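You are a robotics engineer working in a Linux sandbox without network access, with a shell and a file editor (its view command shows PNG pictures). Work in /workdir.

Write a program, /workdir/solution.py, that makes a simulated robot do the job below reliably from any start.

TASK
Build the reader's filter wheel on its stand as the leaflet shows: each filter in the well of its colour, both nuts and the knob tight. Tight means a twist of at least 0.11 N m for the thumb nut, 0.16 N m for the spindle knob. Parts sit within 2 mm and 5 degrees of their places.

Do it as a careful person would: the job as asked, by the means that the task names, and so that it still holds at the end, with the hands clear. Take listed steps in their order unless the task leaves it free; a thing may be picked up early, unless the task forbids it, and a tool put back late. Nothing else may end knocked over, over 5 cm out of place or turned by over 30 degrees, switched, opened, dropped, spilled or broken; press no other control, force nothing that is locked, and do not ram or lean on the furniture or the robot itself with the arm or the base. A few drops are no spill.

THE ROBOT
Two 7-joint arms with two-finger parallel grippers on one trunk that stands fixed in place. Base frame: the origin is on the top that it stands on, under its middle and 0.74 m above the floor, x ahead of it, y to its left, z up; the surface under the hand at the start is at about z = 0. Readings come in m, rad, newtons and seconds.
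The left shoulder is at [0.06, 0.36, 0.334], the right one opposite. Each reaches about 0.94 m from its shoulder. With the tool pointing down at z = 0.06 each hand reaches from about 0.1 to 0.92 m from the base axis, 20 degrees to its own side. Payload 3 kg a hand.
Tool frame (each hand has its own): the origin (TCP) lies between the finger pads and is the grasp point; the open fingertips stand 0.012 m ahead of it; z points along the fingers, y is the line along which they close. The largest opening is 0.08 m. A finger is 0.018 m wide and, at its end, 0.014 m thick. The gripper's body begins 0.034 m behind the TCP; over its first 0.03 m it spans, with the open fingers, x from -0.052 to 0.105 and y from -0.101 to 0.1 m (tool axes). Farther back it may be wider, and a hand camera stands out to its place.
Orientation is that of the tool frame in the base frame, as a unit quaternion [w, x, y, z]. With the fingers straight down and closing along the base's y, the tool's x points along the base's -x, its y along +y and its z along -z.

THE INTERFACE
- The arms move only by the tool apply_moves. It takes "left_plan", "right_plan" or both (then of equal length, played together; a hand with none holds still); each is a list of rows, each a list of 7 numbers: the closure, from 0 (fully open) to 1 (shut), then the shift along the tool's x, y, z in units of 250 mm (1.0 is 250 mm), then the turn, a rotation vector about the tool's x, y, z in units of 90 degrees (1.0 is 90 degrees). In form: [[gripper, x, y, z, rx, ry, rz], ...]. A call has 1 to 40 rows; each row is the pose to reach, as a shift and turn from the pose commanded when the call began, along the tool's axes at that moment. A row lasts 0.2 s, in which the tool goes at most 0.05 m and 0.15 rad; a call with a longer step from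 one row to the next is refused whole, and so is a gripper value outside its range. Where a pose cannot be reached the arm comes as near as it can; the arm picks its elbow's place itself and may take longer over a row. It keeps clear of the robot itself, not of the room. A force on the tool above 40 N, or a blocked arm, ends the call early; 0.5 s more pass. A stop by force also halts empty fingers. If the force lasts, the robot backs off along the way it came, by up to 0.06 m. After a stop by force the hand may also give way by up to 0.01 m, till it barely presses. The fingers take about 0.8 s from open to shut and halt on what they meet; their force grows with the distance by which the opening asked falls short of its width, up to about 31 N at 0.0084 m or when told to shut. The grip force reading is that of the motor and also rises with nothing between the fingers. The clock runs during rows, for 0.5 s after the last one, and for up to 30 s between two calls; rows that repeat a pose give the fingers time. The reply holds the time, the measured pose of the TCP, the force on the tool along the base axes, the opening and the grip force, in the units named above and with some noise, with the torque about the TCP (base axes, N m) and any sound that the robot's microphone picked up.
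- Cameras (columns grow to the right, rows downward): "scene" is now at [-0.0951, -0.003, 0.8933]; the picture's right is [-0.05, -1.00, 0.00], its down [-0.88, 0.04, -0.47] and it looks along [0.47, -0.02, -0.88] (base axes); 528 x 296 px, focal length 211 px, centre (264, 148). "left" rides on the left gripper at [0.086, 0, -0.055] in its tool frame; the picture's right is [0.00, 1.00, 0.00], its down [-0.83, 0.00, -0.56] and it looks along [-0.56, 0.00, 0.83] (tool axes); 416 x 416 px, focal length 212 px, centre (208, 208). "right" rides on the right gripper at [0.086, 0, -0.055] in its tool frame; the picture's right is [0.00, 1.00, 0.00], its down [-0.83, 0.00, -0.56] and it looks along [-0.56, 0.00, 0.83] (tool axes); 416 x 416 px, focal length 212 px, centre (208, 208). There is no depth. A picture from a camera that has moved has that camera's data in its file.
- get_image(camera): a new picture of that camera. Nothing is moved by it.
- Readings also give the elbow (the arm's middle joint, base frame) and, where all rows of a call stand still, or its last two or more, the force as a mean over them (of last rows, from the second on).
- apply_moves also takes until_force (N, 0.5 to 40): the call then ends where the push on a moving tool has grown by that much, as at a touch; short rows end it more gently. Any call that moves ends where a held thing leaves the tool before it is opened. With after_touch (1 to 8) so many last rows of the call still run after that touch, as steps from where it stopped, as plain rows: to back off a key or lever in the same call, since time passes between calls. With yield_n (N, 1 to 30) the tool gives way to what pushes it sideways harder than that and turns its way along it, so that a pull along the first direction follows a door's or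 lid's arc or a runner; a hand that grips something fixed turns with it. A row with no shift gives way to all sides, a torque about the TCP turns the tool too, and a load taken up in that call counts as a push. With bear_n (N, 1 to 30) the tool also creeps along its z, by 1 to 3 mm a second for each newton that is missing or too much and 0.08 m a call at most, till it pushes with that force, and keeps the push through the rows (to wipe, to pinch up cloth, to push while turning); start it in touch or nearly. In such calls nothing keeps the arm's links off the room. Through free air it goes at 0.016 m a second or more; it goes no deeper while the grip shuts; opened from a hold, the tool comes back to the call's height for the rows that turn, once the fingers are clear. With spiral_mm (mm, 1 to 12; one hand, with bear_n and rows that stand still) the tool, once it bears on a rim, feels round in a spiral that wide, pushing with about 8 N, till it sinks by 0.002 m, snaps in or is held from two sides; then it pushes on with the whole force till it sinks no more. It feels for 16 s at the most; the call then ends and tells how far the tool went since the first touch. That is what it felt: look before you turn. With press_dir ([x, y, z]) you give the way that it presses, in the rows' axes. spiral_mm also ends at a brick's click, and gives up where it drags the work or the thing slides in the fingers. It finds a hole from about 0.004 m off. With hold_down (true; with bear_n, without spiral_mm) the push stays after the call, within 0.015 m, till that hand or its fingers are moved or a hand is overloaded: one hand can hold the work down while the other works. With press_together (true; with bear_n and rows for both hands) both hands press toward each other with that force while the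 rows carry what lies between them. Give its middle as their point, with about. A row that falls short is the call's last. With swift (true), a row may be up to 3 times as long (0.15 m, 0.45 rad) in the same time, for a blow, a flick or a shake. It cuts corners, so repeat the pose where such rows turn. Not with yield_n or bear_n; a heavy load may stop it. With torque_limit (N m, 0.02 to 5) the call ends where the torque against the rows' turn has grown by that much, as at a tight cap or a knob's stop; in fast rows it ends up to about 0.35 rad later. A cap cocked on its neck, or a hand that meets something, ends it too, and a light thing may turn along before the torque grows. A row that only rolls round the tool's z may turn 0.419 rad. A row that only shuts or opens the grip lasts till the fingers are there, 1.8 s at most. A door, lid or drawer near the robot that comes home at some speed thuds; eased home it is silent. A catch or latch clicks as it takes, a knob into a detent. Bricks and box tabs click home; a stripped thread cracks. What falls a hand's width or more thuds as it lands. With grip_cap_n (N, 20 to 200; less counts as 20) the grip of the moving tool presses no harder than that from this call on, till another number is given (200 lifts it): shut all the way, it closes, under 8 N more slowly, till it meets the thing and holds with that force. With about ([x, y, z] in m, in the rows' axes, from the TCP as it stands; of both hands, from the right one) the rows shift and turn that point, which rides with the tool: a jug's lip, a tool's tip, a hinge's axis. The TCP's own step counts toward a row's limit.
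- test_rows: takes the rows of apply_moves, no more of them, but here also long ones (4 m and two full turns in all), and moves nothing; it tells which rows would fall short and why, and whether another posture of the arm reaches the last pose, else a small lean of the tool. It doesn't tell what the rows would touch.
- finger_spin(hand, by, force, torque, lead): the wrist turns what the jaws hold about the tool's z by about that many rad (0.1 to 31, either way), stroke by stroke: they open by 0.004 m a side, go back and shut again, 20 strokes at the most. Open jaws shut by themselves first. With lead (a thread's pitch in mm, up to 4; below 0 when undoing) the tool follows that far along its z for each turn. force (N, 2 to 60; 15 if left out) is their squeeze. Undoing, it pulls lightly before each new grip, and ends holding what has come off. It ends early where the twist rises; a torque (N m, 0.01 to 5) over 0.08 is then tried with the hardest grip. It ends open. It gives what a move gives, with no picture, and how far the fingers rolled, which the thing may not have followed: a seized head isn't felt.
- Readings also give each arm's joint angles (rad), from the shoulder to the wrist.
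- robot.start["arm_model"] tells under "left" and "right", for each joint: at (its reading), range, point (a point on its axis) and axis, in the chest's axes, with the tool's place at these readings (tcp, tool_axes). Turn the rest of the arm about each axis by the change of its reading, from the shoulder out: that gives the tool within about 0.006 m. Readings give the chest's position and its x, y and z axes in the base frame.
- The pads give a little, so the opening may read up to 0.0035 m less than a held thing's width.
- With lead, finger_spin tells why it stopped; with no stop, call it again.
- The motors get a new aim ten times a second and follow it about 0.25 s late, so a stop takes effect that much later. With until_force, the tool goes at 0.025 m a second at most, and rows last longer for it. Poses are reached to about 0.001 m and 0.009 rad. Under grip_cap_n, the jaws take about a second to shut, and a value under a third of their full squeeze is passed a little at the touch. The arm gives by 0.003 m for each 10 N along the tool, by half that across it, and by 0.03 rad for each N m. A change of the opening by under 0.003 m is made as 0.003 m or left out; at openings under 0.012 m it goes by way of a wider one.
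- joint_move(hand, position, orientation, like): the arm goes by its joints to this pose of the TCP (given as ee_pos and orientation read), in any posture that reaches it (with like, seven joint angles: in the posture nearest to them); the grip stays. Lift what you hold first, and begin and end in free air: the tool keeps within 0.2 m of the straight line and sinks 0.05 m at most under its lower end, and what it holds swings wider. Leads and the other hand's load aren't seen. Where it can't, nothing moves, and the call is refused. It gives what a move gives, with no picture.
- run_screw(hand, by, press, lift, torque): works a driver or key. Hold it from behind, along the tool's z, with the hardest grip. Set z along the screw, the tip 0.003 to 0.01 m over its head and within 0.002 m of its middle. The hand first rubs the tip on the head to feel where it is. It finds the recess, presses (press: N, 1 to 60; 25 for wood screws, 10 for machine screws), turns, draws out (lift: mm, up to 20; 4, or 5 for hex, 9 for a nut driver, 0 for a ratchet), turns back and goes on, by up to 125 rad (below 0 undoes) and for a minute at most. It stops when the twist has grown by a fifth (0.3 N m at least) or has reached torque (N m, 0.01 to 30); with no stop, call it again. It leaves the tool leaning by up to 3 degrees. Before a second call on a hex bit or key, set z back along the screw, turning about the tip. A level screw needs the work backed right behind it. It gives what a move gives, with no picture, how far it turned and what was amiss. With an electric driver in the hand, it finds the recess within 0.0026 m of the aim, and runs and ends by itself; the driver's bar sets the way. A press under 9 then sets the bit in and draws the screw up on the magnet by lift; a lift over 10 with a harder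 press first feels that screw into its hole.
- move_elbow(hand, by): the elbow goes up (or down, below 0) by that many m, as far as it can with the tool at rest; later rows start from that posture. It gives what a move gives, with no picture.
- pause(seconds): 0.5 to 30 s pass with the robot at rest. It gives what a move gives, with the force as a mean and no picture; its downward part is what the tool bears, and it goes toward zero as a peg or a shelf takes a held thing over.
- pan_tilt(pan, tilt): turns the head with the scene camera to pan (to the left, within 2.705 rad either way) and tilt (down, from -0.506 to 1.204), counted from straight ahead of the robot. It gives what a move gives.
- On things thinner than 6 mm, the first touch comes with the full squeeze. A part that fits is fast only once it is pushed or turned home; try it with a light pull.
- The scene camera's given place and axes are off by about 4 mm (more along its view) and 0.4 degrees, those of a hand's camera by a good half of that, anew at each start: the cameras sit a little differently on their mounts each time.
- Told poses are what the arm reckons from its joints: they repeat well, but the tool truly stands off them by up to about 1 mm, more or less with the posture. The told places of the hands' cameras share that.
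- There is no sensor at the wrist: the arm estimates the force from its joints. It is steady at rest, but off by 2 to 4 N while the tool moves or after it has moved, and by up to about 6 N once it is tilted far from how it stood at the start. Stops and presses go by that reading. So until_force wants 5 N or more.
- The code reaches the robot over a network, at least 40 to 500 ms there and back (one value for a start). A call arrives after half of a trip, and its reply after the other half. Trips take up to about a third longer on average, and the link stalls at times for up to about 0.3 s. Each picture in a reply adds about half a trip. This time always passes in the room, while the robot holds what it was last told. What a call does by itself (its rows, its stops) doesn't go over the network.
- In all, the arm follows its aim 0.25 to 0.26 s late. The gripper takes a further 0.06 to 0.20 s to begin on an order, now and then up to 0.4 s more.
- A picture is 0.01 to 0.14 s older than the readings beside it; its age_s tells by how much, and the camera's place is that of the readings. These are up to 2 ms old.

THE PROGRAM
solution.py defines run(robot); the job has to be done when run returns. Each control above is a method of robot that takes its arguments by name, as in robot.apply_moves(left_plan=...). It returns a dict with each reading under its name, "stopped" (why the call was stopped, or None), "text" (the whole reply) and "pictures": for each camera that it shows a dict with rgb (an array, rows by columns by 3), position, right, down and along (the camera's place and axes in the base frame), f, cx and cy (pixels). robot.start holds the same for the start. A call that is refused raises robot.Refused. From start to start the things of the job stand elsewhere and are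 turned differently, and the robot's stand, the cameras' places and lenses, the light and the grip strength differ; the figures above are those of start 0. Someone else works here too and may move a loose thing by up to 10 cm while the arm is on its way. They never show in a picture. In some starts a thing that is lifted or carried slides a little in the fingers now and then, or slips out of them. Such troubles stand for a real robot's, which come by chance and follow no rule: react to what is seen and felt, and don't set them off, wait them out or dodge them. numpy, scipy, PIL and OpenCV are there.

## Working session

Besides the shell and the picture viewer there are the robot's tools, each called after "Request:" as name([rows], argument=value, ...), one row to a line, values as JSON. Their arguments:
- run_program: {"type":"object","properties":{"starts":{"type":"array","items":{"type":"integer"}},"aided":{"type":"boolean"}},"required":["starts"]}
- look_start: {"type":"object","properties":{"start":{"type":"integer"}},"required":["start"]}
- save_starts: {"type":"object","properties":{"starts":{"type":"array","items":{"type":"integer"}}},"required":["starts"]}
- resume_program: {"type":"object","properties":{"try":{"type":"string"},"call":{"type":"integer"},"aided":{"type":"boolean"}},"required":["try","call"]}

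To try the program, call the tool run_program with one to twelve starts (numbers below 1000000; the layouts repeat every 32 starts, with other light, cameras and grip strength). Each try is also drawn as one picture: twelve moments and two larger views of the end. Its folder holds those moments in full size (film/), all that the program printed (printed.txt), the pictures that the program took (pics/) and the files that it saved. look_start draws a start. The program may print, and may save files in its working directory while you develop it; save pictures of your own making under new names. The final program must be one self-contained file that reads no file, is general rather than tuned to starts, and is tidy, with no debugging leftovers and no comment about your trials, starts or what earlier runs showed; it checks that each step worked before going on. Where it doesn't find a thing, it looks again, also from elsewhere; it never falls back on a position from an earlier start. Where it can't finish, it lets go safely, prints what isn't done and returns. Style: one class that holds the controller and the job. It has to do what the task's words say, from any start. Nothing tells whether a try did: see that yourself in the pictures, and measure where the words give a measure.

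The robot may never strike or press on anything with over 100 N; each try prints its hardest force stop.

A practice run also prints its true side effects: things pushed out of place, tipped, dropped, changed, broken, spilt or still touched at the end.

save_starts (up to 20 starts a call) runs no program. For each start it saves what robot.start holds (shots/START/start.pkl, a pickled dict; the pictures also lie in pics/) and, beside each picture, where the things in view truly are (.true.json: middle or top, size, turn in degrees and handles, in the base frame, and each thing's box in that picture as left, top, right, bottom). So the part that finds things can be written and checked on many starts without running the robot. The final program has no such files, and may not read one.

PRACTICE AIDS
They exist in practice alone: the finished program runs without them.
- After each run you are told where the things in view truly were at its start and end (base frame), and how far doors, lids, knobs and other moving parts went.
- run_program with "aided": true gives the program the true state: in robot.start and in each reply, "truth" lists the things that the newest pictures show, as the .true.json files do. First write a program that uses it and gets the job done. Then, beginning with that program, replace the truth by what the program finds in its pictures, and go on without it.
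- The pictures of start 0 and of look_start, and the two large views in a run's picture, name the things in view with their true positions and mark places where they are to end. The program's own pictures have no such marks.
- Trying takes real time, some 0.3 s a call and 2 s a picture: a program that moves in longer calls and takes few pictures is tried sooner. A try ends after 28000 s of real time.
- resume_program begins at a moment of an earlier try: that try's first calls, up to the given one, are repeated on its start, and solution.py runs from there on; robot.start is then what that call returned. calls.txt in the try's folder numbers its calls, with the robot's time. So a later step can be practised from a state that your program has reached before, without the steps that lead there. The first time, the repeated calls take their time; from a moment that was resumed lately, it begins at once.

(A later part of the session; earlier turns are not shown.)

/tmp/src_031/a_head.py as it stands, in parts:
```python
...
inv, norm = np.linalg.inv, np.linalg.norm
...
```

Request:
run_program(starts=[80,56,64,65,66,67,68,69,70,71,72,73])

```text
start 80: the program ran to its end; ended at 674 s after 374 calls; force stops 0; side effects: none; picture: runs/032_start80/film.png
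truly, at the start (base frame, m): filter wheel middle [0.137, 0.159, 0.017], turned -102.0 degrees; optical filter middle [0.519, -0.344, 0.007], turned -43.0 degrees; optical filter middle [0.404, -0.338, 0.007], turned 95.0 degrees; optical filter middle [0.472, -0.035, 0.007], turned 65.0 degrees; optical filter middle [0.46, 0.023, 0.007], turned -122.0 degrees; optical filter middle [0.558, -0.279, 0.007], turned 162.0 degrees; retaining plate middle [0.495, 0.467, 0.008], turned 119.0 degrees; drive pulley middle [0.473, -0.136, 0.007], turned -59.0 degrees; thumb nut middle [0.398, -0.275, 0.007], turned 168.0 degrees; spindle knob middle [0.521, -0.217, 0.01], turned -140.0 degrees; leaflet middle [0.626, 0.063, 0.133], turned -88.0 degrees; filter holder middle [0.292, -0.191, 0.004], turned -90.0 degrees
truly, at the end (base frame, m): filter wheel middle [0.33, 0.045, 0.045], turned -90.0 degrees; optical filter middle [0.282, 0.065, 0.038], turned 56.0 degrees; optical filter middle [0.311, 0.093, 0.038], turned -51.0 degrees; optical filter middle [0.35, 0.093, 0.038], turned 147.0 degrees; optical filter middle [0.378, 0.065, 0.038], turned 72.0 degrees; optical filter middle [0.378, 0.025, 0.038], turned -162.0 degrees; optical filter middle [0.35, -0.003, 0.038], turned -154.0 degrees; optical filter middle [0.31, -0.003, 0.038], turned 147.0 degrees; optical filter middle [0.282, 0.025, 0.038], turned -175.0 degrees; retaining plate middle [0.33, 0.045, 0.053], turned 90.0 degrees; drive pulley middle [0.33, 0.045, 0.069], turned -150.0 degrees; thumb nut middle [0.33, 0.108, 0.055], turned 33.0 degrees; thumb nut middle [0.33, -0.018, 0.055], turned -104.0 degrees; spindle knob middle [0.33, 0.045, 0.086], turned -90.0 degrees; filter holder middle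 [0.292, -0.19, 0.004], turned -90.0 degrees
thumb nut 2: it has to be taken again with an upright hand; trying again.
The filter wheel is built.

start 56: the program ran to its end; ended at 1093 s after 535 calls; force stops 0; side effects: none; picture: runs/032_start56/film.png
truly, at the start (base frame, m): filter wheel middle [0.271, 0.206, 0.017], turned -93.0 degrees; optical filter middle [0.422, -0.305, 0.007], turned -153.0 degrees; optical filter middle [0.315, -0.337, 0.007], turned -173.0 degrees; optical filter middle [0.328, -0.147, 0.007], turned -57.0 degrees; optical filter middle [0.384, -0.363, 0.007], turned 163.0 degrees; optical filter middle [0.15, -0.076, 0.007], turned 135.0 degrees; optical filter middle [0.175, -0.018, 0.007], turned -24.0 degrees; optical filter middle [0.119, 0.001, 0.007], turned -36.0 degrees; retaining plate middle [0.391, 0.414, 0.008], turned 42.0 degrees; drive pulley middle [0.455, -0.226, 0.007], turned 81.0 degrees; spindle knob middle [0.393, -0.096, 0.01], turned 178.0 degrees; leaflet middle [0.544, 0.074, 0.133], turned -95.0 degrees; filter holder middle [0.255, -0.23, 0.004], turned -90.0 degrees
truly, at the end (base frame, m): filter wheel middle [0.28, -0.005, 0.045], turned -91.0 degrees; optical filter middle [0.233, 0.016, 0.038], turned -27.0 degrees; optical filter middle [0.261, 0.043, 0.038], turned -108.0 degrees; optical filter middle [0.301, 0.042, 0.038], turned -111.0 degrees; optical filter middle [0.328, 0.014, 0.038], turned -160.0 degrees; optical filter middle [0.327, -0.026, 0.038], turned -129.0 degrees; optical filter middle [0.299, -0.054, 0.038], turned -18.0 degrees; optical filter middle [0.259, -0.053, 0.038], turned -132.0 degrees; optical filter middle [0.232, -0.024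, 0.038], turned 147.0 degrees; retaining plate middle [0.28, -0.005, 0.053], turned 89.0 degrees; drive pulley middle [0.28, -0.005, 0.069], turned 95.0 degrees; thumb nut middle [0.279, -0.068, 0.055], turned -109.0 degrees; thumb nut middle [0.281, 0.058, 0.055], turned 135.0 degrees; spindle knob middle [0.28, -0.005, 0.086], turned -122.0 degrees; leaflet middle [0.544, 0.074, 0.133], turned -95.0 degrees; filter holder middle [0.255, -0.23, 0.004], turned -90.0 degrees
violet filter: it has to be taken again with an upright hand; trying again.
red filter: it has to be taken again with an upright hand; trying again.
orange filter: it has to be taken again with an upright hand; trying again.
retaining plate: it does not go in; trying again.
retaining plate: it slipped out of the fingers; trying again.
thumb nut 1: it has to be taken again with an upright hand; trying again.
thumb nut 2: it has to be taken again with an upright hand; trying again.
The filter wheel is built.

start 64: the program ran to its end; ended at 752 s after 386 calls; force stops 0; side effects: none; picture: runs/032_start64/film.png
truly, at the start (base frame, m): filter wheel middle [0.262, 0.15, 0.017], turned 157.0 degrees; optical filter middle [0.191, -0.1, 0.007], turned 121.0 degrees; optical filter middle [0.423, -0.268, 0.007], turned -132.0 degrees; optical filter middle [0.198, -0.247, 0.007], turned 71.0 degrees; optical filter middle [0.453, -0.189, 0.007], turned 47.0 degrees; optical filter middle [0.244, -0.454, 0.007], turned -144.0 degrees; optical filter middle [0.429, -0.36, 0.007], turned 171.0 degrees; optical filter middle [0.199, -0.339, 0.007], turned 50.0 degrees; optical filter middle [0.461, -0.093, 0.007], turned -24.0 degrees; retaining plate middle [0.535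, 0.355, 0.008], turned 68.0 degrees; drive pulley middle [0.548, -0.372, 0.007], turned -92.0 degrees; thumb nut middle [0.469, -0.003, 0.007], turned -77.0 degrees; spindle knob middle [0.414, -0.476, 0.01], turned -120.0 degrees; leaflet middle [0.617, -0.042, 0.133], turned -88.0 degrees; filter holder middle [0.305, -0.28, 0.004], turned -90.0 degrees
truly, at the end (base frame, m): filter wheel middle [0.33, -0.055, 0.045], turned -90.0 degrees; optical filter middle [0.283, -0.035, 0.038], turned 68.0 degrees; optical filter middle [0.311, -0.007, 0.038], turned -80.0 degrees; optical filter middle [0.35, -0.007, 0.038], turned 139.0 degrees; optical filter middle [0.378, -0.035, 0.038], turned 68.0 degrees; optical filter middle [0.378, -0.075, 0.038], turned 117.0 degrees; optical filter middle [0.35, -0.103, 0.038], turned 177.0 degrees; optical filter middle [0.31, -0.103, 0.038], turned 119.0 degrees; optical filter middle [0.282, -0.075, 0.038], turned 28.0 degrees; retaining plate middle [0.33, -0.055, 0.053], turned -90.0 degrees; drive pulley middle [0.33, -0.055, 0.069], turned -168.0 degrees; thumb nut middle [0.33, 0.008, 0.055], turned -11.0 degrees; thumb nut middle [0.33, -0.118, 0.055], turned -121.0 degrees; spindle knob middle [0.33, -0.055, 0.086], turned 32.0 degrees; filter holder middle [0.305, -0.28, 0.004], turned -90.0 degrees
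orange filter: it has to be taken again with an upright hand; trying again.
green filter: it has to be taken again with an upright hand; trying again.
The filter wheel is built.

start 65: the program ran to its end; ended at 707 s after 405 calls; force stops 0; side effects: none; picture: runs/032_start65/film.png
truly, at the start (base frame, m): filter wheel middle [0.218, 0.105, 0.017], turned -170.0 degrees; optical filter middle [0.214, -0.293, 0.007], turned 63.0 degrees; optical filter middle [0.394, -0.176, 0.007], turned -113.0 degrees; optical filter middle [0.189, -0.128, 0.007], turned 168.0 degrees; optical filter middle [0.349, -0.429, 0.007], turned -76.0 degrees; optical filter middle [0.41, -0.334, 0.007], turned 140.0 degrees; optical filter middle [0.502, -0.1, 0.007], turned -20.0 degrees; optical filter middle [0.493, -0.049, 0.007], turned 56.0 degrees; optical filter middle [0.225, -0.367, 0.007], turned 36.0 degrees; retaining plate middle [0.438, 0.314, 0.008], turned -92.0 degrees; drive pulley middle [0.406, -0.504, 0.007], turned 36.0 degrees; thumb nut middle [0.491, 0.001, 0.007], turned -161.0 degrees; thumb nut middle [0.479, -0.291, 0.007], turned -69.0 degrees; spindle knob middle [0.419, -0.232, 0.01], turned 23.0 degrees; leaflet middle [0.634, -0.055, 0.133], turned -90.0 degrees; filter holder middle [0.305, -0.28, 0.004], turned -90.0 degrees
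truly, at the end (base frame, m): filter wheel middle [0.33, -0.055, 0.045], turned -90.0 degrees; optical filter middle [0.282, -0.035, 0.038], turned 130.0 degrees; optical filter middle [0.31, -0.007, 0.038], turned -136.0 degrees; optical filter middle [0.35, -0.007, 0.038], turned -139.0 degrees; optical filter middle [0.378, -0.035, 0.038], turned -54.0 degrees; optical filter middle [0.378, -0.074, 0.038], turned -167.0 degrees; optical filter middle [0.351, -0.103, 0.038], turned -28.0 degrees; optical filter middle [0.311, -0.103, 0.038], turned 20.0 degrees; optical filter middle [0.283, -0.075, 0.038], turned 59.0 degrees; retaining plate middle [0.331, -0.055, 0.053], turned -90.0 degrees; drive pulley middle [0.33, -0.055, 0.069], turned 127.0 degrees; thumb nut middle [0.331, -0.118, 0.055], turned 169.0 degrees; spindle knob middle [0.33, -0.055, 0.086], turned 84.0 degrees; filter holder middle [0.305, -0.28, 0.004], turned -90.0 degrees
teal filter: it has to be taken again with an upright hand; trying again.
white filter: it has to be taken again with an upright hand; trying again.
red filter: it has to be taken again with an upright hand; trying again.
The filter wheel is built.

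start 66: the program ran to its end; ended at 734 s after 412 calls; force stops 0; side effects: none; picture: runs/032_start66/film.png
truly, at the start (base frame, m): filter wheel middle [0.153, 0.204, 0.017], turned -75.0 degrees; optical filter middle [0.471, 0.125, 0.007], turned 163.0 degrees; optical filter middle [0.516, -0.251, 0.007], turned 15.0 degrees; optical filter middle [0.48, -0.007, 0.007], turned 34.0 degrees; optical filter middle [0.468, -0.226, 0.007], turned -72.0 degrees; optical filter middle [0.286, -0.066, 0.007], turned -137.0 degrees; optical filter middle [0.132, -0.208, 0.007], turned 13.0 degrees; optical filter middle [0.399, -0.086, 0.007], turned -152.0 degrees; optical filter middle [0.32, -0.332, 0.007], turned -21.0 degrees; retaining plate middle [0.475, 0.415, 0.008], turned -30.0 degrees; drive pulley middle [0.162, -0.051, 0.007], turned -17.0 degrees; thumb nut middle [0.485, -0.394, 0.007], turned -128.0 degrees; spindle knob middle [0.43, -0.169, 0.01], turned -149.0 degrees; leaflet middle [0.626, 0.042, 0.133], turned -90.0 degrees; filter holder middle [0.305, -0.18, 0.004], turned -90.0 degrees
truly, at the end (base frame, m): filter wheel middle [0.33, 0.045, 0.045], turned -90.0 degrees; optical filter middle [0.282, 0.065, 0.038], turned 156.0 degrees; optical filter middle [0.31, 0.093, 0.038], turned 81.0 degrees; optical filter middle [0.35, 0.093, 0.038], turned 27.0 degrees; optical filter middle [0.378, 0.064, 0.038], turned -6.0 degrees; optical filter middle [0.378, 0.025, 0.038], turned 170.0 degrees; optical filter middle [0.35, -0.004, 0.038], turned 50.0 degrees; optical filter middle [0.31, -0.003, 0.038], turned -98.0 degrees; retaining plate middle [0.33, 0.045, 0.053], turned -90.0 degrees; drive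 pulley middle [0.33, 0.045, 0.069], turned 102.0 degrees; thumb nut middle [0.33, 0.108, 0.055], turned 28.0 degrees; thumb nut middle [0.33, -0.018, 0.055], turned -129.0 degrees; spindle knob middle [0.33, 0.045, 0.086], turned -100.0 degrees; filter holder middle [0.305, -0.18, 0.004], turned -90.0 degrees
red filter: it has to be taken again with an upright hand; trying again.
yellow filter: it has to be taken again with an upright hand; trying again.
retaining plate: it is not where it was; trying again.
thumb nut 2: it has to be taken again with an upright hand; trying again.
The filter wheel is built.

start 67: the program ran to its end; ended at 680 s after 381 calls; force stops 0; side effects: none; picture: runs/032_start67/film.png
truly, at the start (base frame, m): filter wheel middle [0.137, 0.195, 0.017], turned 135.0 degrees; optical filter middle [0.211, -0.029, 0.007], turned 5.0 degrees; optical filter middle [0.462, -0.125, 0.007], turned -73.0 degrees; optical filter middle [0.132, -0.164, 0.007], turned 11.0 degrees; optical filter middle [0.394, -0.317, 0.007], turned 8.0 degrees; optical filter middle [0.147, 0.019, 0.007], turned -154.0 degrees; optical filter middle [0.4, -0.126, 0.007], turned -49.0 degrees; optical filter middle [0.458, 0.022, 0.007], turned -17.0 degrees; optical filter middle [0.411, 0.21, 0.007], turned -121.0 degrees; retaining plate middle [0.43, 0.456, 0.008], turned 31.0 degrees; drive pulley middle [0.214, -0.335, 0.007], turned -74.0 degrees; thumb nut middle [0.325, 0.195, 0.007], turned -168.0 degrees; spindle knob middle [0.463, -0.301, 0.01], turned -120.0 degrees; leaflet middle [0.615, 0.04, 0.133], turned -90.0 degrees; filter holder middle [0.305, -0.18, 0.004], turned -90.0 degrees
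truly, at the end (base frame, m): filter wheel middle [0.33, 0.045, 0.045], turned -91.0 degrees; optical filter middle [0.283, 0.065, 0.038], turned -5.0 degrees; optical filter middle [0.311, 0.093, 0.038], turned -6.0 degrees; optical filter middle [0.351, 0.092, 0.038], turned 152.0 degrees; optical filter middle [0.378, 0.064, 0.038], turned 0.0 degrees; optical filter middle [0.378, 0.024, 0.038], turned -102.0 degrees; optical filter middle [0.349, -0.004, 0.038], turned -12.0 degrees; optical filter middle [0.31, -0.003, 0.038], turned -28.0 degrees; optical filter middle [0.282, 0.026, 0.038], turned -144.0 degrees; retaining plate middle [0.33, 0.045, 0.053], turned -91.0 degrees; drive pulley middle [0.33, 0.045, 0.069], turned 136.0 degrees; thumb nut middle [0.331, 0.108, 0.055], turned 177.0 degrees; thumb nut middle [0.329, -0.018, 0.055], turned 157.0 degrees; spindle knob middle [0.33, 0.045, 0.086], turned -25.0 degrees; filter holder middle [0.305, -0.18, 0.004], turned -90.0 degrees
orange filter: it is not where it was; trying again.
drive pulley: it has to be taken again with an upright hand; trying again.
The filter wheel is built.

start 68: the program ran to its end; ended at 1039 s after 463 calls; force stops 0; side effects: none; picture: runs/032_start68/film.png
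truly, at the start (base frame, m): filter wheel middle [0.175, 0.114, 0.017], turned -34.0 degrees; optical filter middle [0.455, -0.184, 0.007], turned -64.0 degrees; optical filter middle [0.456, -0.291, 0.007], turned 46.0 degrees; optical filter middle [0.45, -0.372, 0.007], turned 69.0 degrees; optical filter middle [0.395, -0.311, 0.007], turned -42.0 degrees; optical filter middle [0.328, -0.482, 0.007], turned -132.0 degrees; optical filter middle [0.579, -0.406, 0.007], turned 111.0 degrees; optical filter middle [0.492, -0.133, 0.007], turned -140.0 degrees; optical filter middle [0.154, -0.119, 0.007], turned -175.0 degrees; retaining plate middle [0.382, 0.345, 0.008], turned -178.0 degrees; drive pulley middle [0.18, -0.274, 0.007], turned 76.0 degrees; thumb nut middle [0.458, 0.0, 0.007], turned -72.0 degrees; leaflet middle [0.631, -0.047, 0.133], turned -90.0 degrees; filter holder middle [0.305, -0.28, 0.004], turned -90.0 degrees
truly, at the end (base frame, m): filter wheel middle [0.33, -0.055, 0.045], turned -90.0 degrees; optical filter middle [0.282, -0.035, 0.038], turned 3.0 degrees; optical filter middle [0.31, -0.007, 0.038], turned 23.0 degrees; optical filter middle [0.35, -0.007, 0.038], turned 153.0 degrees; optical filter middle [0.378, -0.035, 0.038], turned -19.0 degrees; optical filter middle [0.378, -0.075, 0.038], turned 25.0 degrees; optical filter middle [0.35, -0.103, 0.038], turned -92.0 degrees; optical filter middle [0.311, -0.103, 0.038], turned -133.0 degrees; optical filter middle [0.282, -0.075, 0.038], turned 178.0 degrees; retaining plate middle [0.33, -0.055, 0.053], turned 90.0 degrees; drive pulley middle [0.33, -0.055, 0.069], turned 166.0 degrees; thumb nut middle [0.33, 0.008, 0.055], turned -38.0 degrees; thumb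 nut middle [0.33, -0.118, 0.055], turned -180.0 degrees; spindle knob middle [0.33, -0.055, 0.086], turned 111.0 degrees; filter holder middle [0.305, -0.28, 0.004], turned -90.0 degrees
green filter: it has to be taken again with an upright hand; trying again.
thumb nut 1: it has to be taken again with an upright hand; trying again.
drive pulley: it has to be taken again with an upright hand; trying again.
spindle knob: it has to be taken again with an upright hand; trying again.
The filter wheel is built.

start 69: the program ran to its end; ended at 920 s after 459 calls; force stops 0; side effects: none; picture: runs/032_start69/film.png
truly, at the start (base frame, m): filter wheel middle [0.315, 0.283, 0.017], turned 165.0 degrees; optical filter middle [0.407, -0.162, 0.007], turned 109.0 degrees; optical filter middle [0.431, -0.287, 0.007], turned -60.0 degrees; optical filter middle [0.102, -0.131, 0.007], turned 153.0 degrees; optical filter middle [0.356, 0.162, 0.007], turned 156.0 degrees; optical filter middle [0.016, -0.122, 0.007], turned 4.0 degrees; optical filter middle [0.105, -0.234, 0.007], turned 134.0 degrees; optical filter middle [0.292, -0.251, 0.007], turned 166.0 degrees; optical filter middle [0.369, 0.033, 0.007], turned 117.0 degrees; retaining plate middle [0.223, 0.555, 0.008], turned 8.0 degrees; drive pulley middle [0.365, -0.235, 0.007], turned -80.0 degrees; thumb nut middle [0.368, -0.068, 0.007], turned 43.0 degrees; spindle knob middle [0.347, -0.118, 0.01], turned -17.0 degrees; leaflet middle [0.534, 0.095, 0.133], turned -90.0 degrees; filter holder middle [0.205, -0.13, 0.004], turned -90.0 degrees
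truly, at the end (base frame, m): filter wheel middle [0.23, 0.095, 0.045], turned -90.0 degrees; optical filter middle [0.182, 0.114, 0.038], turned -154.0 degrees; optical filter middle [0.21, 0.143, 0.038], turned 68.0 degrees; optical filter middle [0.25, 0.143, 0.038], turned 12.0 degrees; optical filter middle [0.278, 0.115, 0.038], turned 165.0 degrees; optical filter middle [0.278, 0.075, 0.038], turned 54.0 degrees; optical filter middle [0.25, 0.047, 0.038], turned -23.0 degrees; optical filter middle [0.21, 0.046, 0.038], turned -141.0 degrees; optical filter middle [0.182, 0.074, 0.038], turned 139.0 degrees; retaining plate middle [0.23, 0.095, 0.053], turned 91.0 degrees; drive pulley middle [0.23, 0.095, 0.069], turned -78.0 degrees; thumb nut middle [0.23, 0.158, 0.055], turned 128.0 degrees; thumb nut middle [0.231, 0.032, 0.055], turned -32.0 degrees; spindle knob middle [0.23, 0.095, 0.086], turned 44.0 degrees; leaflet middle [0.534, 0.095, 0.133], turned -90.0 degrees
wheel: it has to be taken again with an upright hand; trying again.
blue filter: the hand does not get it to its seat; trying again.
yellow filter: it has to be taken again with an upright hand; trying again.
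green filter: it has to be taken again with an upright hand; trying again.
retaining plate: it has to be taken again with an upright hand; trying again.
thumb nut 2: it has to be taken again with an upright hand; trying again.
The filter wheel is built.

start 70: the program ran to its end; ended at 792 s after 438 calls; force stops 0; side effects: none; picture: runs/032_start70/film.png
truly, at the start (base frame, m): filter wheel middle [0.143, 0.202, 0.017], turned 56.0 degrees; optical filter middle [0.357, -0.343, 0.007], turned -46.0 degrees; optical filter middle [0.219, -0.358, 0.007], turned -29.0 degrees; optical filter middle [0.379, 0.113, 0.007], turned -143.0 degrees; optical filter middle [0.309, -0.429, 0.007], turned 5.0 degrees; optical filter middle [0.441, -0.173, 0.007], turned 58.0 degrees; optical filter middle [0.094, -0.06, 0.007], turned 128.0 degrees; retaining plate middle [0.426, 0.383, 0.008], turned -6.0 degrees; drive pulley middle [0.375, -0.244, 0.007], turned -173.0 degrees; spindle knob middle [0.439, -0.289, 0.01], turned -179.0 degrees; leaflet middle [0.584, -0.005, 0.133], turned -90.0 degrees
truly, at the end (base frame, m): filter wheel middle [0.28, -0.005, 0.045], turned -90.0 degrees; optical filter middle [0.233, 0.015, 0.038], turned 36.0 degrees; optical filter middle [0.261, 0.043, 0.038], turned 68.0 degrees; optical filter middle [0.301, 0.043, 0.038], turned -175.0 degrees; optical filter middle [0.329, 0.014, 0.038], turned -136.0 degrees; optical filter middle [0.328, -0.026, 0.038], turned 43.0 degrees; optical filter middle [0.3, -0.053, 0.038], turned -51.0 degrees; optical filter middle [0.26, -0.053, 0.038], turned -91.0 degrees; optical filter middle [0.232, -0.025, 0.038], turned 161.0 degrees; retaining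 plate middle [0.28, -0.005, 0.053], turned -90.0 degrees; drive pulley middle [0.28, -0.005, 0.069], turned 157.0 degrees; thumb nut middle [0.28, -0.068, 0.055], turned -143.0 degrees; thumb nut middle [0.281, 0.058, 0.055], turned 30.0 degrees; spindle knob middle [0.28, -0.005, 0.086], turned -89.0 degrees; filter holder middle [0.255, -0.23, 0.004], turned -90.0 degrees
violet filter: it has to be taken again with an upright hand; trying again.
white filter: it has to be taken again with an upright hand; trying again.
orange filter: it has to be taken again with an upright hand; trying again.
green filter: it has to be taken again with an upright hand; trying again.
thumb nut 2: it has to be taken again with an upright hand; trying again.
The filter wheel is built.

start 71: the program ran to its end; ended at 785 s after 379 calls; force stops 0; side effects: none; picture: runs/032_start71/film.png
truly, at the start (base frame, m): filter wheel middle [0.228, 0.272, 0.017], turned -130.0 degrees; optical filter middle [0.495, -0.084, 0.007], turned 119.0 degrees; optical filter middle [0.496, 0.018, 0.007], turned 112.0 degrees; optical filter middle [0.184, -0.045, 0.007], turned -71.0 degrees; optical filter middle [0.487, 0.204, 0.007], turned -92.0 degrees; optical filter middle [0.077, -0.11, 0.007], turned -120.0 degrees; optical filter middle [0.476, -0.286, 0.007], turned -81.0 degrees; optical filter middle [0.376, -0.317, 0.007], turned 13.0 degrees; optical filter middle [0.184, 0.003, 0.007], turned -13.0 degrees; retaining plate middle [0.504, 0.371, 0.008], turned 84.0 degrees; drive pulley middle [0.59, -0.248, 0.007], turned 175.0 degrees; thumb nut middle [0.396, -0.075, 0.007], turned -75.0 degrees; spindle knob middle [0.476, -0.138, 0.01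], turned 85.0 degrees; leaflet middle [0.634, 0.045, 0.133], turned -90.0 degrees; filter holder middle [0.305, -0.18, 0.004], turned -90.0 degrees
truly, at the end (base frame, m): filter wheel middle [0.33, 0.045, 0.045], turned -90.0 degrees; optical filter middle [0.282, 0.065, 0.038], turned 113.0 degrees; optical filter middle [0.31, 0.093, 0.038], turned 105.0 degrees; optical filter middle [0.35, 0.093, 0.038], turned -78.0 degrees; optical filter middle [0.378, 0.065, 0.038], turned -56.0 degrees; optical filter middle [0.378, 0.025, 0.038], turned 8.0 degrees; optical filter middle [0.31, -0.003, 0.038], turned -24.0 degrees; optical filter middle [0.282, 0.025, 0.038], turned 54.0 degrees; retaining plate middle [0.33, 0.045, 0.053], turned -90.0 degrees; drive pulley middle [0.33, 0.045, 0.069], turned -95.0 degrees; thumb nut middle [0.331, 0.108, 0.055], turned -57.0 degrees; thumb nut middle [0.33, -0.018, 0.055], turned -177.0 degrees; spindle knob middle [0.33, 0.045, 0.086], turned 89.0 degrees; filter holder middle [0.305, -0.18, 0.004], turned -90.0 degrees
thumb nut 1: it has to be taken again with an upright hand; trying again.
The filter wheel is built.

start 72: the program ran to its end; ended at 771 s after 443 calls; force stops 0; side effects: none; picture: runs/032_start72/film.png
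truly, at the start (base frame, m): filter wheel middle [0.227, 0.296, 0.017], turned -136.0 degrees; optical filter middle [0.403, 0.186, 0.007], turned 170.0 degrees; optical filter middle [0.407, -0.109, 0.007], turned 48.0 degrees; optical filter middle [0.587, -0.222, 0.007], turned 119.0 degrees; optical filter middle [0.482, 0.087, 0.007], turned 123.0 degrees; optical filter middle [0.194, 0.051, 0.007], turned 74.0 degrees; optical filter middle [0.246, -0.346, 0.007], turned -88.0 degrees; optical filter middle [0.401, -0.301, 0.007], turned -5.0 degrees; retaining plate middle [0.58, 0.398, 0.008], turned 70.0 degrees; drive pulley middle [0.437, -0.185, 0.007], turned -41.0 degrees; thumb nut middle [0.473, -0.028, 0.007], turned -132.0 degrees; spindle knob middle [0.14, 0.009, 0.01], turned -137.0 degrees; leaflet middle [0.634, 0.045, 0.133], turned -90.0 degrees; filter holder middle [0.305, -0.18, 0.004], turned -90.0 degrees
truly, at the end (base frame, m): filter wheel middle [0.33, 0.045, 0.045], turned -90.0 degrees; optical filter middle [0.283, 0.065, 0.038], turned 147.0 degrees; optical filter middle [0.311, 0.093, 0.038], turned 100.0 degrees; optical filter middle [0.35, 0.093, 0.038], turned -174.0 degrees; optical filter middle [0.378, 0.065, 0.038], turned 146.0 degrees; optical filter middle [0.378, 0.025, 0.038], turned -80.0 degrees; optical filter middle [0.35, -0.003, 0.038], turned 37.0 degrees; optical filter middle [0.31, -0.003, 0.038], turned -110.0 degrees; optical filter middle [0.282, 0.025, 0.038], turned -13.0 degrees; retaining plate middle [0.33, 0.045, 0.053], turned 90.0 degrees; drive pulley middle [0.33, 0.045, 0.069], turned 4.0 degrees; thumb nut middle [0.33, -0.018, 0.055], turned -163.0 degrees; thumb nut middle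 [0.33, 0.108, 0.055], turned 113.0 degrees; spindle knob middle [0.33, 0.045, 0.086], turned -136.0 degrees; filter holder middle [0.305, -0.18, 0.004], turned -90.0 degrees
wheel: it has to be taken again with an upright hand; trying again.
blue filter: it has to be taken again with an upright hand; trying again.
orange filter: it has to be taken again with an upright hand; trying again.
thumb nut 2: it has to be taken again with an upright hand; trying again.
spindle knob: the fingers met something; trying again.
The filter wheel is built.

start 73: the program ran to its end; ended at 834 s after 427 calls; force stops 0; side effects: none; picture: runs/032_start73/film.png
truly, at the start (base frame, m): filter wheel middle [0.225, 0.262, 0.017], turned 170.0 degrees; optical filter middle [0.198, 0.016, 0.007], turned -106.0 degrees; optical filter middle [0.428, -0.394, 0.007], turned -104.0 degrees; optical filter middle [0.48, 0.009, 0.007], turned -52.0 degrees; optical filter middle [0.192, -0.104, 0.007], turned 124.0 degrees; optical filter middle [0.398, -0.484, 0.007], turned 64.0 degrees; optical filter middle [0.174, -0.178, 0.007], turned 131.0 degrees; optical filter middle [0.135, -0.254, 0.007], turned -87.0 degrees; retaining plate middle [0.437, 0.32, 0.008], turned 173.0 degrees; drive pulley middle [0.453, -0.08, 0.007], turned -170.0 degrees; thumb nut middle [0.471, -0.208, 0.007], turned 55.0 degrees; spindle knob middle [0.494, -0.286, 0.01], turned 86.0 degrees; leaflet middle [0.634, -0.055, 0.133], turned -90.0 degrees; filter holder middle [0.305, -0.28, 0.004], turned -90.0 degrees
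truly, at the end (base frame, m): filter wheel middle [0.33, -0.055, 0.045], turned -90.0 degrees; optical filter middle [0.283, -0.035, 0.038], turned -114.0 degrees; optical filter middle [0.311, -0.007, 0.038], turned 144.0 degrees; optical filter middle [0.35, -0.007, 0.038], turned -55.0 degrees; optical filter middle [0.378, -0.035, 0.038], turned -29.0 degrees; optical filter middle [0.378, -0.075, 0.038], turned 161.0 degrees; optical filter middle [0.35, -0.103, 0.038], turned 71.0 degrees; optical filter middle [0.31, -0.103, 0.038], turned -177.0 degrees; optical filter middle [0.282, -0.075, 0.038], turned -6.0 degrees; retaining plate middle [0.33, -0.055, 0.053], turned 90.0 degrees; drive pulley middle [0.33, -0.055, 0.069], turned -95.0 degrees; thumb nut middle [0.331, 0.008, 0.055], turned 62.0 degrees; thumb nut middle [0.33, -0.118, 0.055], turned -155.0 degrees; spindle knob middle [0.33, -0.055, 0.086], turned 85.0 degrees; filter holder middle [0.305, -0.28, 0.004], turned -90.0 degrees
blue filter: it has to be taken again with an upright hand; trying again.
violet filter: from nearby it is another part; trying again.
violet filter: it has to be taken again with an upright hand; trying again.
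red filter: it has to be taken again with an upright hand; trying again.
thumb nut 1: it has to be taken again with an upright hand; trying again.
The filter wheel is built.
```

```bash
cd /workdir; cat dev/off3.py dev/fin.py dev/pl.py dev/pp.py; ls runs/032_start56 runs/032_start56/film; ls runs/032_start56/pics | tail -5; head -c 1500 runs/032_start56/calls.txt
```

```text
exec(open('dev/off2.py').read())
import json
class Rec(Builder):
    """Offline views of an unaided run's saved pictures."""
    def __init__(s,run):
        super().__init__(Fake()); s.run=run; st=pickle.load(open(f"shots/{run.split('start')[1]}/start.pkl",'rb')); s.rel={}
        keep=dict(s.state); s.state.update({k:v for k,v in st.items() if k!='pictures'})
        for h in SIDES:
            p=st['pictures'][h]; s.rel[h]=inv(s.pose(h))@frame(*np.array(p['position'])*1000,axes=np.stack([p['right'],p['down'],p['along']],1))
        s.state=keep
        s.files={int(f.split('/')[-1].split('_')[0]):f for f in glob.glob(f'runs/{run}/pics/*.png')}
    def view(s,n,width=80):
        f=s.files[n]; cam=f.split('_')[-1][:-4]; p=json.load(open(f[:-3]+'json')); p['rgb']=cv2.imread(f)[...,::-1]
        if cam in SIDES:
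            T=frame(*np.array(p['position'])*1000,axes=Rotation.from_matrix(np.stack([p['right'],p['down'],p['along']],1)).as_matrix())@inv(s.rel[cam])
            x=Rotation.from_matrix(T[:3,:3]).as_quat(); s.state.update({cam+'_ee_pos':T[:3,3]/1000,cam+'_orientation':[x[3],*x[:3]],cam+'_grip_width':width/1000}); s.hand=cam
        s.robot.p=p; v=Builder.look(s,cam); v.n=n; return v
    def replay_survey(s):
        s.queue=sorted(n for n in s.files if n>0)
        s.survey(0); return s
    def look(s,cam): return s.view(s.queue.pop(0))
    def look_from(s,hands,x,y,z,yaw):
        v=s.view(s.queue[0])
        if v.camera in hands and norm(v.tool[:3,3]-(x,y,z))<8: s.queue.pop(0); return v
        return None
exec(open('dev/off2.py').read())
ims=[]
for r in sorted(glob.glob(f'runs/{sys.argv[1]}*')):
    P=[p for p in shots(r[5:]) if p['name']=='check_seat' and p['tag']=='green filter']
    if not P: continue
    s,v=replay(P[-1]); g=np.arange(-80,80,.4); G=np.stack(np.meshgrid(-g,-g,indexing='ij'),-1); X=np.dstack([G+s.assembly()[:2,3],np.full(G.shape[:2],40.)])
    im=s.sample(v.rgb,s.project(v,X)); im=np.clip(255*(im/np.percentile(im,97))**.7,0,255).astype(np.uint8)[...,::-1].copy(); cv2.putText(im,r[9:],(5,20),0,.6,(0,255,255)); ims.append(im)
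while len(ims)%4: ims.append(ims[0]*0)
cv2.imwrite('v/pp.png',np.vstack([np.hstack(ims[i:i+4]) for i in range(0,len(ims),4)]))
import json,glob,sys
r=sys.argv[1]; a,b=(int(sys.argv[2]),int(sys.argv[3])) if len(sys.argv)>2 else (50,9999)
for f in sorted(glob.glob(f'runs/{r}/pics/*.json'),key=lambda f:int(f.split('/')[-1].split('_')[0])):
    j=json.load(open(f)); n=f.split('/')[-1][:-5]
    if a<=int(n.split('_')[0])<=b: print(n[:-4] if n.endswith('right') else n[:-3],*[round(x*1000) for x in j['position']],end=' | ')
import sys,glob,cv2,numpy as np
r=sys.argv[1]; ns=[int(x) for x in sys.argv[2].split(',')]; g=float(sys.argv[3]) if len(sys.argv)>3 else 1.5
ims=[]
for n in ns:
    f=glob.glob(f'runs/{r}/pics/{n:03d}_*.png')[0]
    im=cv2.resize(np.clip(cv2.imread(f)*g,0,255).astype(np.uint8),(520,520),interpolation=cv2.INTER_CUBIC); cv2.putText(im,f.split('/')[-1],(5,510),0,.6,(0,255,255)); ims.append(im)
while len(ims)%3: ims.append(ims[0]*0)
cv2.imwrite('v/pp.png',np.vstack([np.hstack(ims[i:i+3]) for i in range(0,len(ims),3)]))
runs/032_start56:
calls.txt
film
film.png
pics
printed.txt
solution.py

runs/032_start56/film:
00_0s.png
01_29s.png
02_63s.png
03_132s.png
04_190s.png
05_276s.png
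06_341s.png
07_470s.png
08_647s.png
09_805s.png
10_947s.png
11_1093s.png
556_right.png
562_right.json
562_right.png
588_right.json
588_right.png
1 1.1 s apply_moves
2 2.3 s apply_moves
3 4.6 s joint_move
4 6.0 s joint_move
5 7.3 s pan_tilt
6 7.5 s get_image
7 12.7 s joint_move
8 12.8 s get_image
9 15.4 s joint_move
10 15.6 s get_image
11 17.8 s joint_move
12 18.0 s get_image
13 20.4 s joint_move
14 20.6 s get_image
15 23.4 s joint_move
16 23.6 s get_image
17 26.0 s joint_move
18 26.2 s get_image
19 29.0 s joint_move
20 29.2 s get_image
21 34.5 s joint_move
22 34.6 s get_image
23 37.1 s joint_move
24 37.3 s get_image
25 39.7 s joint_move
26 43.1 s joint_move
27 43.3 s get_image
28 45.6 s joint_move
29 45.8 s get_image
30 48.3 s joint_move
31 48.4 s get_image
32 51.0 s joint_move
33 51.1 s get_image
34 53.9 s joint_move
35 54.1 s get_image
36 57.3 s joint_move
37 57.5 s get_image
38 62.7 s joint_move
39 62.9 s get_image
40 94.5 s joint_move
41 97.4 s joint_move
42 97.6 s test_rows
43 97.8 s get_image
44 100.9 s apply_moves
45 101.1 s get_image
46 103.2 s apply_moves
47 103.3 s get_image
48 104.9 s apply_moves
49 106.4 s apply_moves
50 108.0 s joint_move
51 109.6 s joint_move
52 109.8 s test_rows
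53 110.6 s apply_moves
54 110.8 s get_image
55 112.0 s apply_moves
56 117.9 s apply_moves
57 119.4 s apply_moves
58 120.7 s apply_moves
59 120.9 s get_image
60 124.4 s joint_move
61 124.6 s test_rows
62 124.8 s get_image
63 128.1 s apply_moves
64 128.3 s get_image
65 130.2 s apply_moves
66 130.4 s get_image
67 131.8 s apply_moves
68 133.9 s apply_moves
69 136.9 s joint_move
70 137.1 s test_rows
71 138.3 s apply_moves
72 138.8 s 
```

```bash
cd /workdir && cat > dev/fin2.py <<'E'
# contact sheet of unaided runs: the wheel after the last filter, seen from above (x up, y left)
import sys,glob,json,cv2,numpy as np
def load(f):
    j=json.load(open(f)); P=np.array(j['position'])*1000; R=np.stack([j['right'],j['down'],j['along']],1)
    h=R[:2,2]/np.linalg.norm(R[:2,2]); return P,R,j,np.r_[P[:2]+86*h,P[2]-55]
ims=[]
for r in sorted(glob.glob(f'runs/{sys.argv[1]}*')):
    F=sorted([f for f in glob.glob(r+'/pics/*.json') if 'true' not in f and 'scene' not in f],key=lambda f:int(f.split('/')[-1].split('_')[0]))
    L=[load(f) for f in F]; S=L[-1][3][:2]; S=np.round((S-(0,45))/(10,10))*10+(0,45)
    W=[np.array(w) for w in ((48,20),(20,48),(-20,48),(-48,20),(-48,-20),(-20,-48),(20,-48),(48,-20))]
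    K=[k for k,l in enumerate(L) if k>20 and min(np.linalg.norm(l[3][:2]-S-w) for w in W)<5 and 120<l[3][2]<140]
    if not K: print(r,'none',S); continue
    k=K[-1]; P,R,j,_=L[k]; g=np.arange(-80,80,.4); G=np.stack(np.meshgrid(-g,-g,indexing='ij'),-1); X=np.dstack([G+S,np.full(G.shape[:2],40.)])
    c=(X-P)@R; uv=(j['f']*c[...,:2]/c[...,2:]+(j['cx']-.5,j['cy']-.5)).astype(np.float32)
    im=cv2.remap(cv2.imread(F[k][:-4]+'png').astype(np.float32),uv,None,cv2.INTER_CUBIC).clip(0)
    im=np.clip(255*(im/np.percentile(im,97))**.7,0,255).astype(np.uint8); cv2.putText(im,r[9:],(5,20),0,.6,(0,255,255)); ims.append(im)
while len(ims)%4: ims.append(ims[0]*0)
cv2.imwrite('v/pp.png',np.vstack([np.hstack(ims[i:i+4]) for i in range(0,len(ims),4)]))
E
python3 dev/fin2.py 032
```

```text
(no output)
```

View /workdir/v/pp.png

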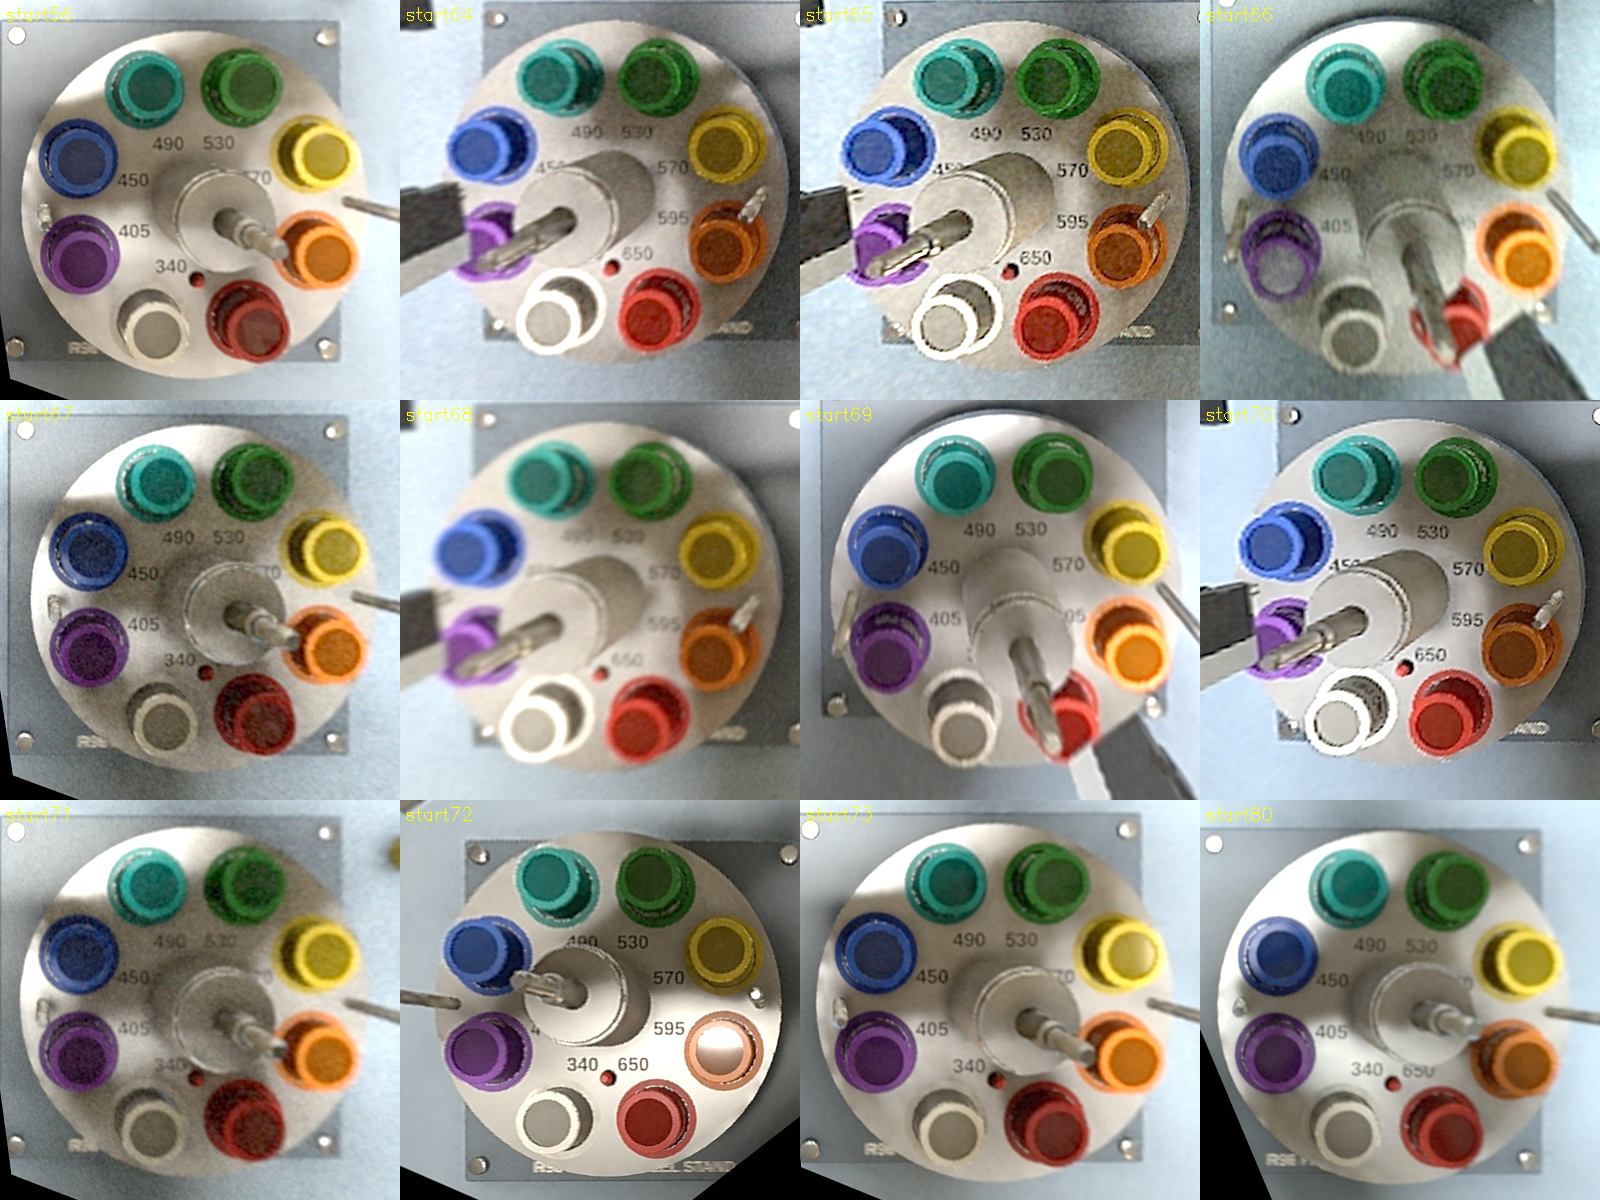

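View /workdir/runs/032_start56/film.png

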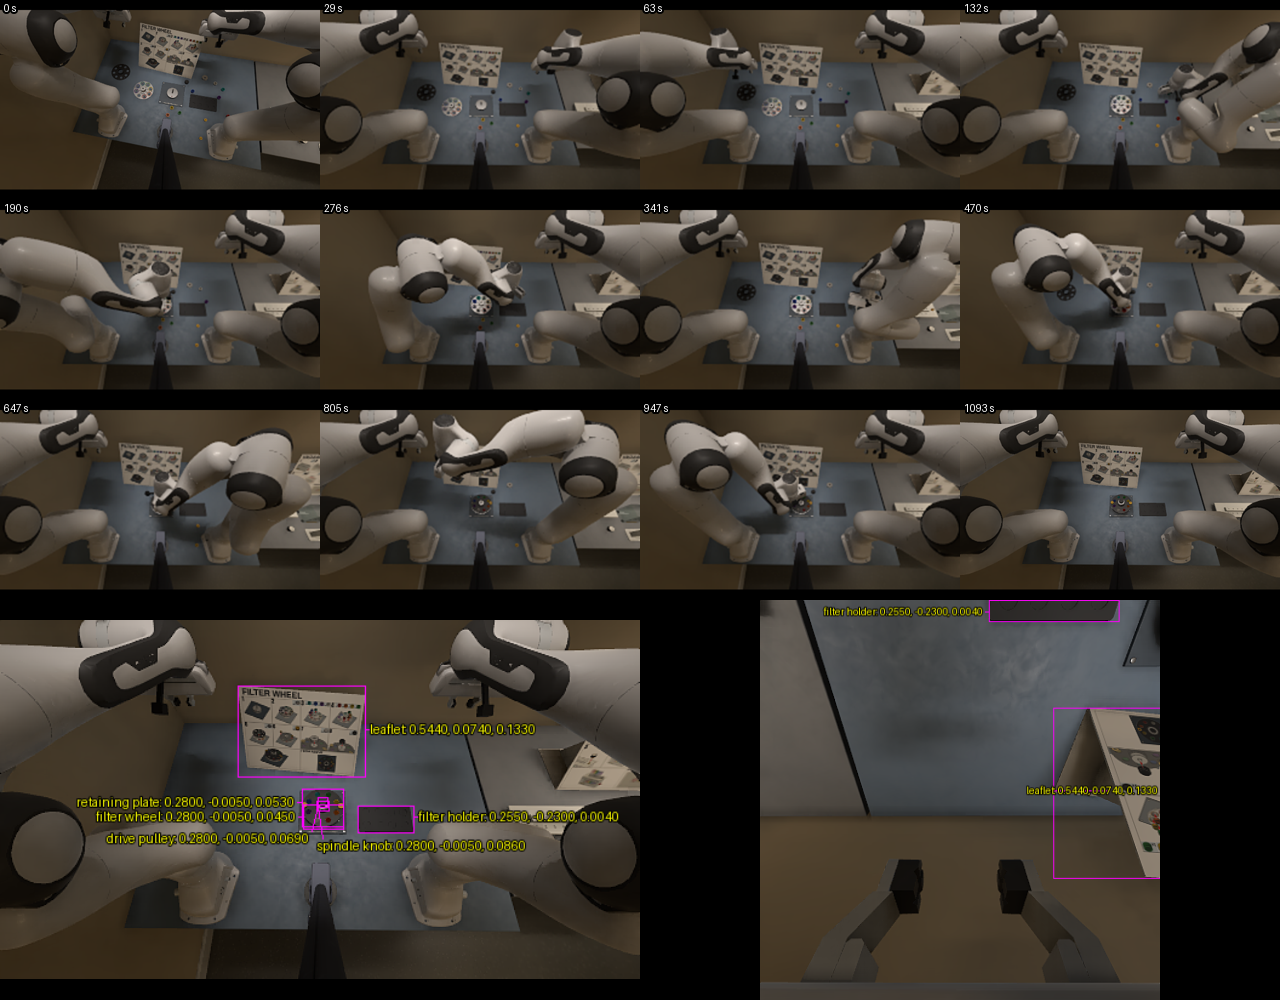

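```bash
cd /workdir && python3 - <<'E'
import re
for r in ('032_start56','032_start68','032_start72','032_start64'):
    L=[l.split() for l in open(f'runs/{r}/calls.txt')]
    t=[float(l[1]) for l in L]
    print(r,[(L[k][0],L[k][3],round(t[k]-t[k-1])) for k in range(1,len(L)) if t[k]-t[k-1]>9])
E
python3 dev/pl.py 032_start56 340 470
```

```text
032_start56 [('40', 'joint_move', 32), ('307', 'apply_moves', 17), ('311', 'apply_moves', 12), ('322', 'joint_move', 16), ('335', 'joint_move', 19), ('415', 'finger_spin', 15), ('416', 'finger_spin', 12), ('471', 'finger_spin', 15), ('472', 'finger_spin', 12), ('528', 'finger_spin', 15), ('529', 'finger_spin', 12)]
032_start68 [('40', 'joint_move', 32), ('336', 'finger_spin', 15), ('337', 'finger_spin', 12), ('373', 'finger_spin', 16), ('374', 'finger_spin', 12), ('458', 'finger_spin', 25), ('459', 'finger_spin', 12)]
032_start72 [('38', 'joint_move', 31), ('305', 'finger_spin', 14), ('306', 'finger_spin', 12), ('359', 'finger_spin', 15), ('360', 'finger_spin', 12), ('422', 'finger_spin', 15), ('423', 'finger_spin', 12)]
032_start64 [('39', 'joint_move', 32), ('290', 'finger_spin', 14), ('291', 'finger_spin', 12), ('327', 'finger_spin', 15), ('328', 'finger_spin', 12), ('381', 'finger_spin', 24), ('382', 'finger_spin', 13)]
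345_l 363 -4 142 | 364_l 414 209 274 | 368_r 251 174 214 | 371_r 326 129 215 | 375_r 402 173 214 | 378_r 367 290 215 | 382_l 204 37 242 | 387_r 281 -90 242 | 390_r 355 36 243 | 393_r 321 70 242 | 396_r 327 129 184 | 398_r 327 128 96 | 400_r 328 129 72 | 407_r 300 77 141 | 412_r 300 77 184 | 416_r 210 -118 231 | 418_r 150 -225 142 | 420_r 133 -254 119 | 432_r 338 -233 184 | 434_r 337 -232 95 | 436_r 339 -232 71 | 442_r 343 -127 138 | 468_r 220 -130 184 | 
```

```bash
cd /workdir && python3 dev/pl.py 032_start56 310 346; echo; sed -n 296,340p runs/032_start56/calls.txt | tr '\n' ';'
```

```text
313_l 235 -75 184 | 315_l 234 -76 97 | 317_l 233 -76 74 | 324_l 313 60 119 | 330_l 315 61 185 | 334_l 331 478 184 | 336_l 332 478 96 | 338_l 332 478 72 | 345_l 363 -4 142 | 
296 485.0 s get_image;297 487.1 s apply_moves;298 487.2 s get_image;299 489.3 s apply_moves;300 491.3 s apply_moves;301 495.6 s joint_move;302 495.7 s test_rows;303 496.8 s apply_moves;304 497.0 s get_image;305 498.2 s apply_moves;306 500.0 s apply_moves;307 517.3 s apply_moves;308 518.7 s apply_moves;309 524.2 s apply_moves;310 525.6 s apply_moves;311 538.1 s apply_moves;312 539.6 s apply_moves;313 545.1 s apply_moves;314 546.4 s apply_moves;315 547.5 s apply_moves;316 552.2 s joint_move;317 552.4 s test_rows;318 553.8 s apply_moves;319 555.4 s apply_moves;320 556.9 s joint_move;321 557.1 s get_image;322 572.6 s joint_move;323 575.5 s joint_move;324 576.9 s apply_moves;325 577.0 s get_image;326 579.6 s joint_move;327 580.5 s apply_moves;328 580.7 s get_image;329 583.2 s joint_move;330 584.1 s apply_moves;331 584.2 s get_image;332 587.5 s joint_move;333 588.4 s apply_moves;334 588.5 s get_image;335 607.1 s joint_move;336 609.7 s joint_move;337 611.1 s apply_moves;338 611.3 s get_image;339 614.0 s joint_move;340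 616.6 s joint_move;
```

```bash
cd /workdir && python3 dev/pp.py 032_start56 338,345,364,368,371,382,387,400,407 1.8
```

```text
(no output)
```

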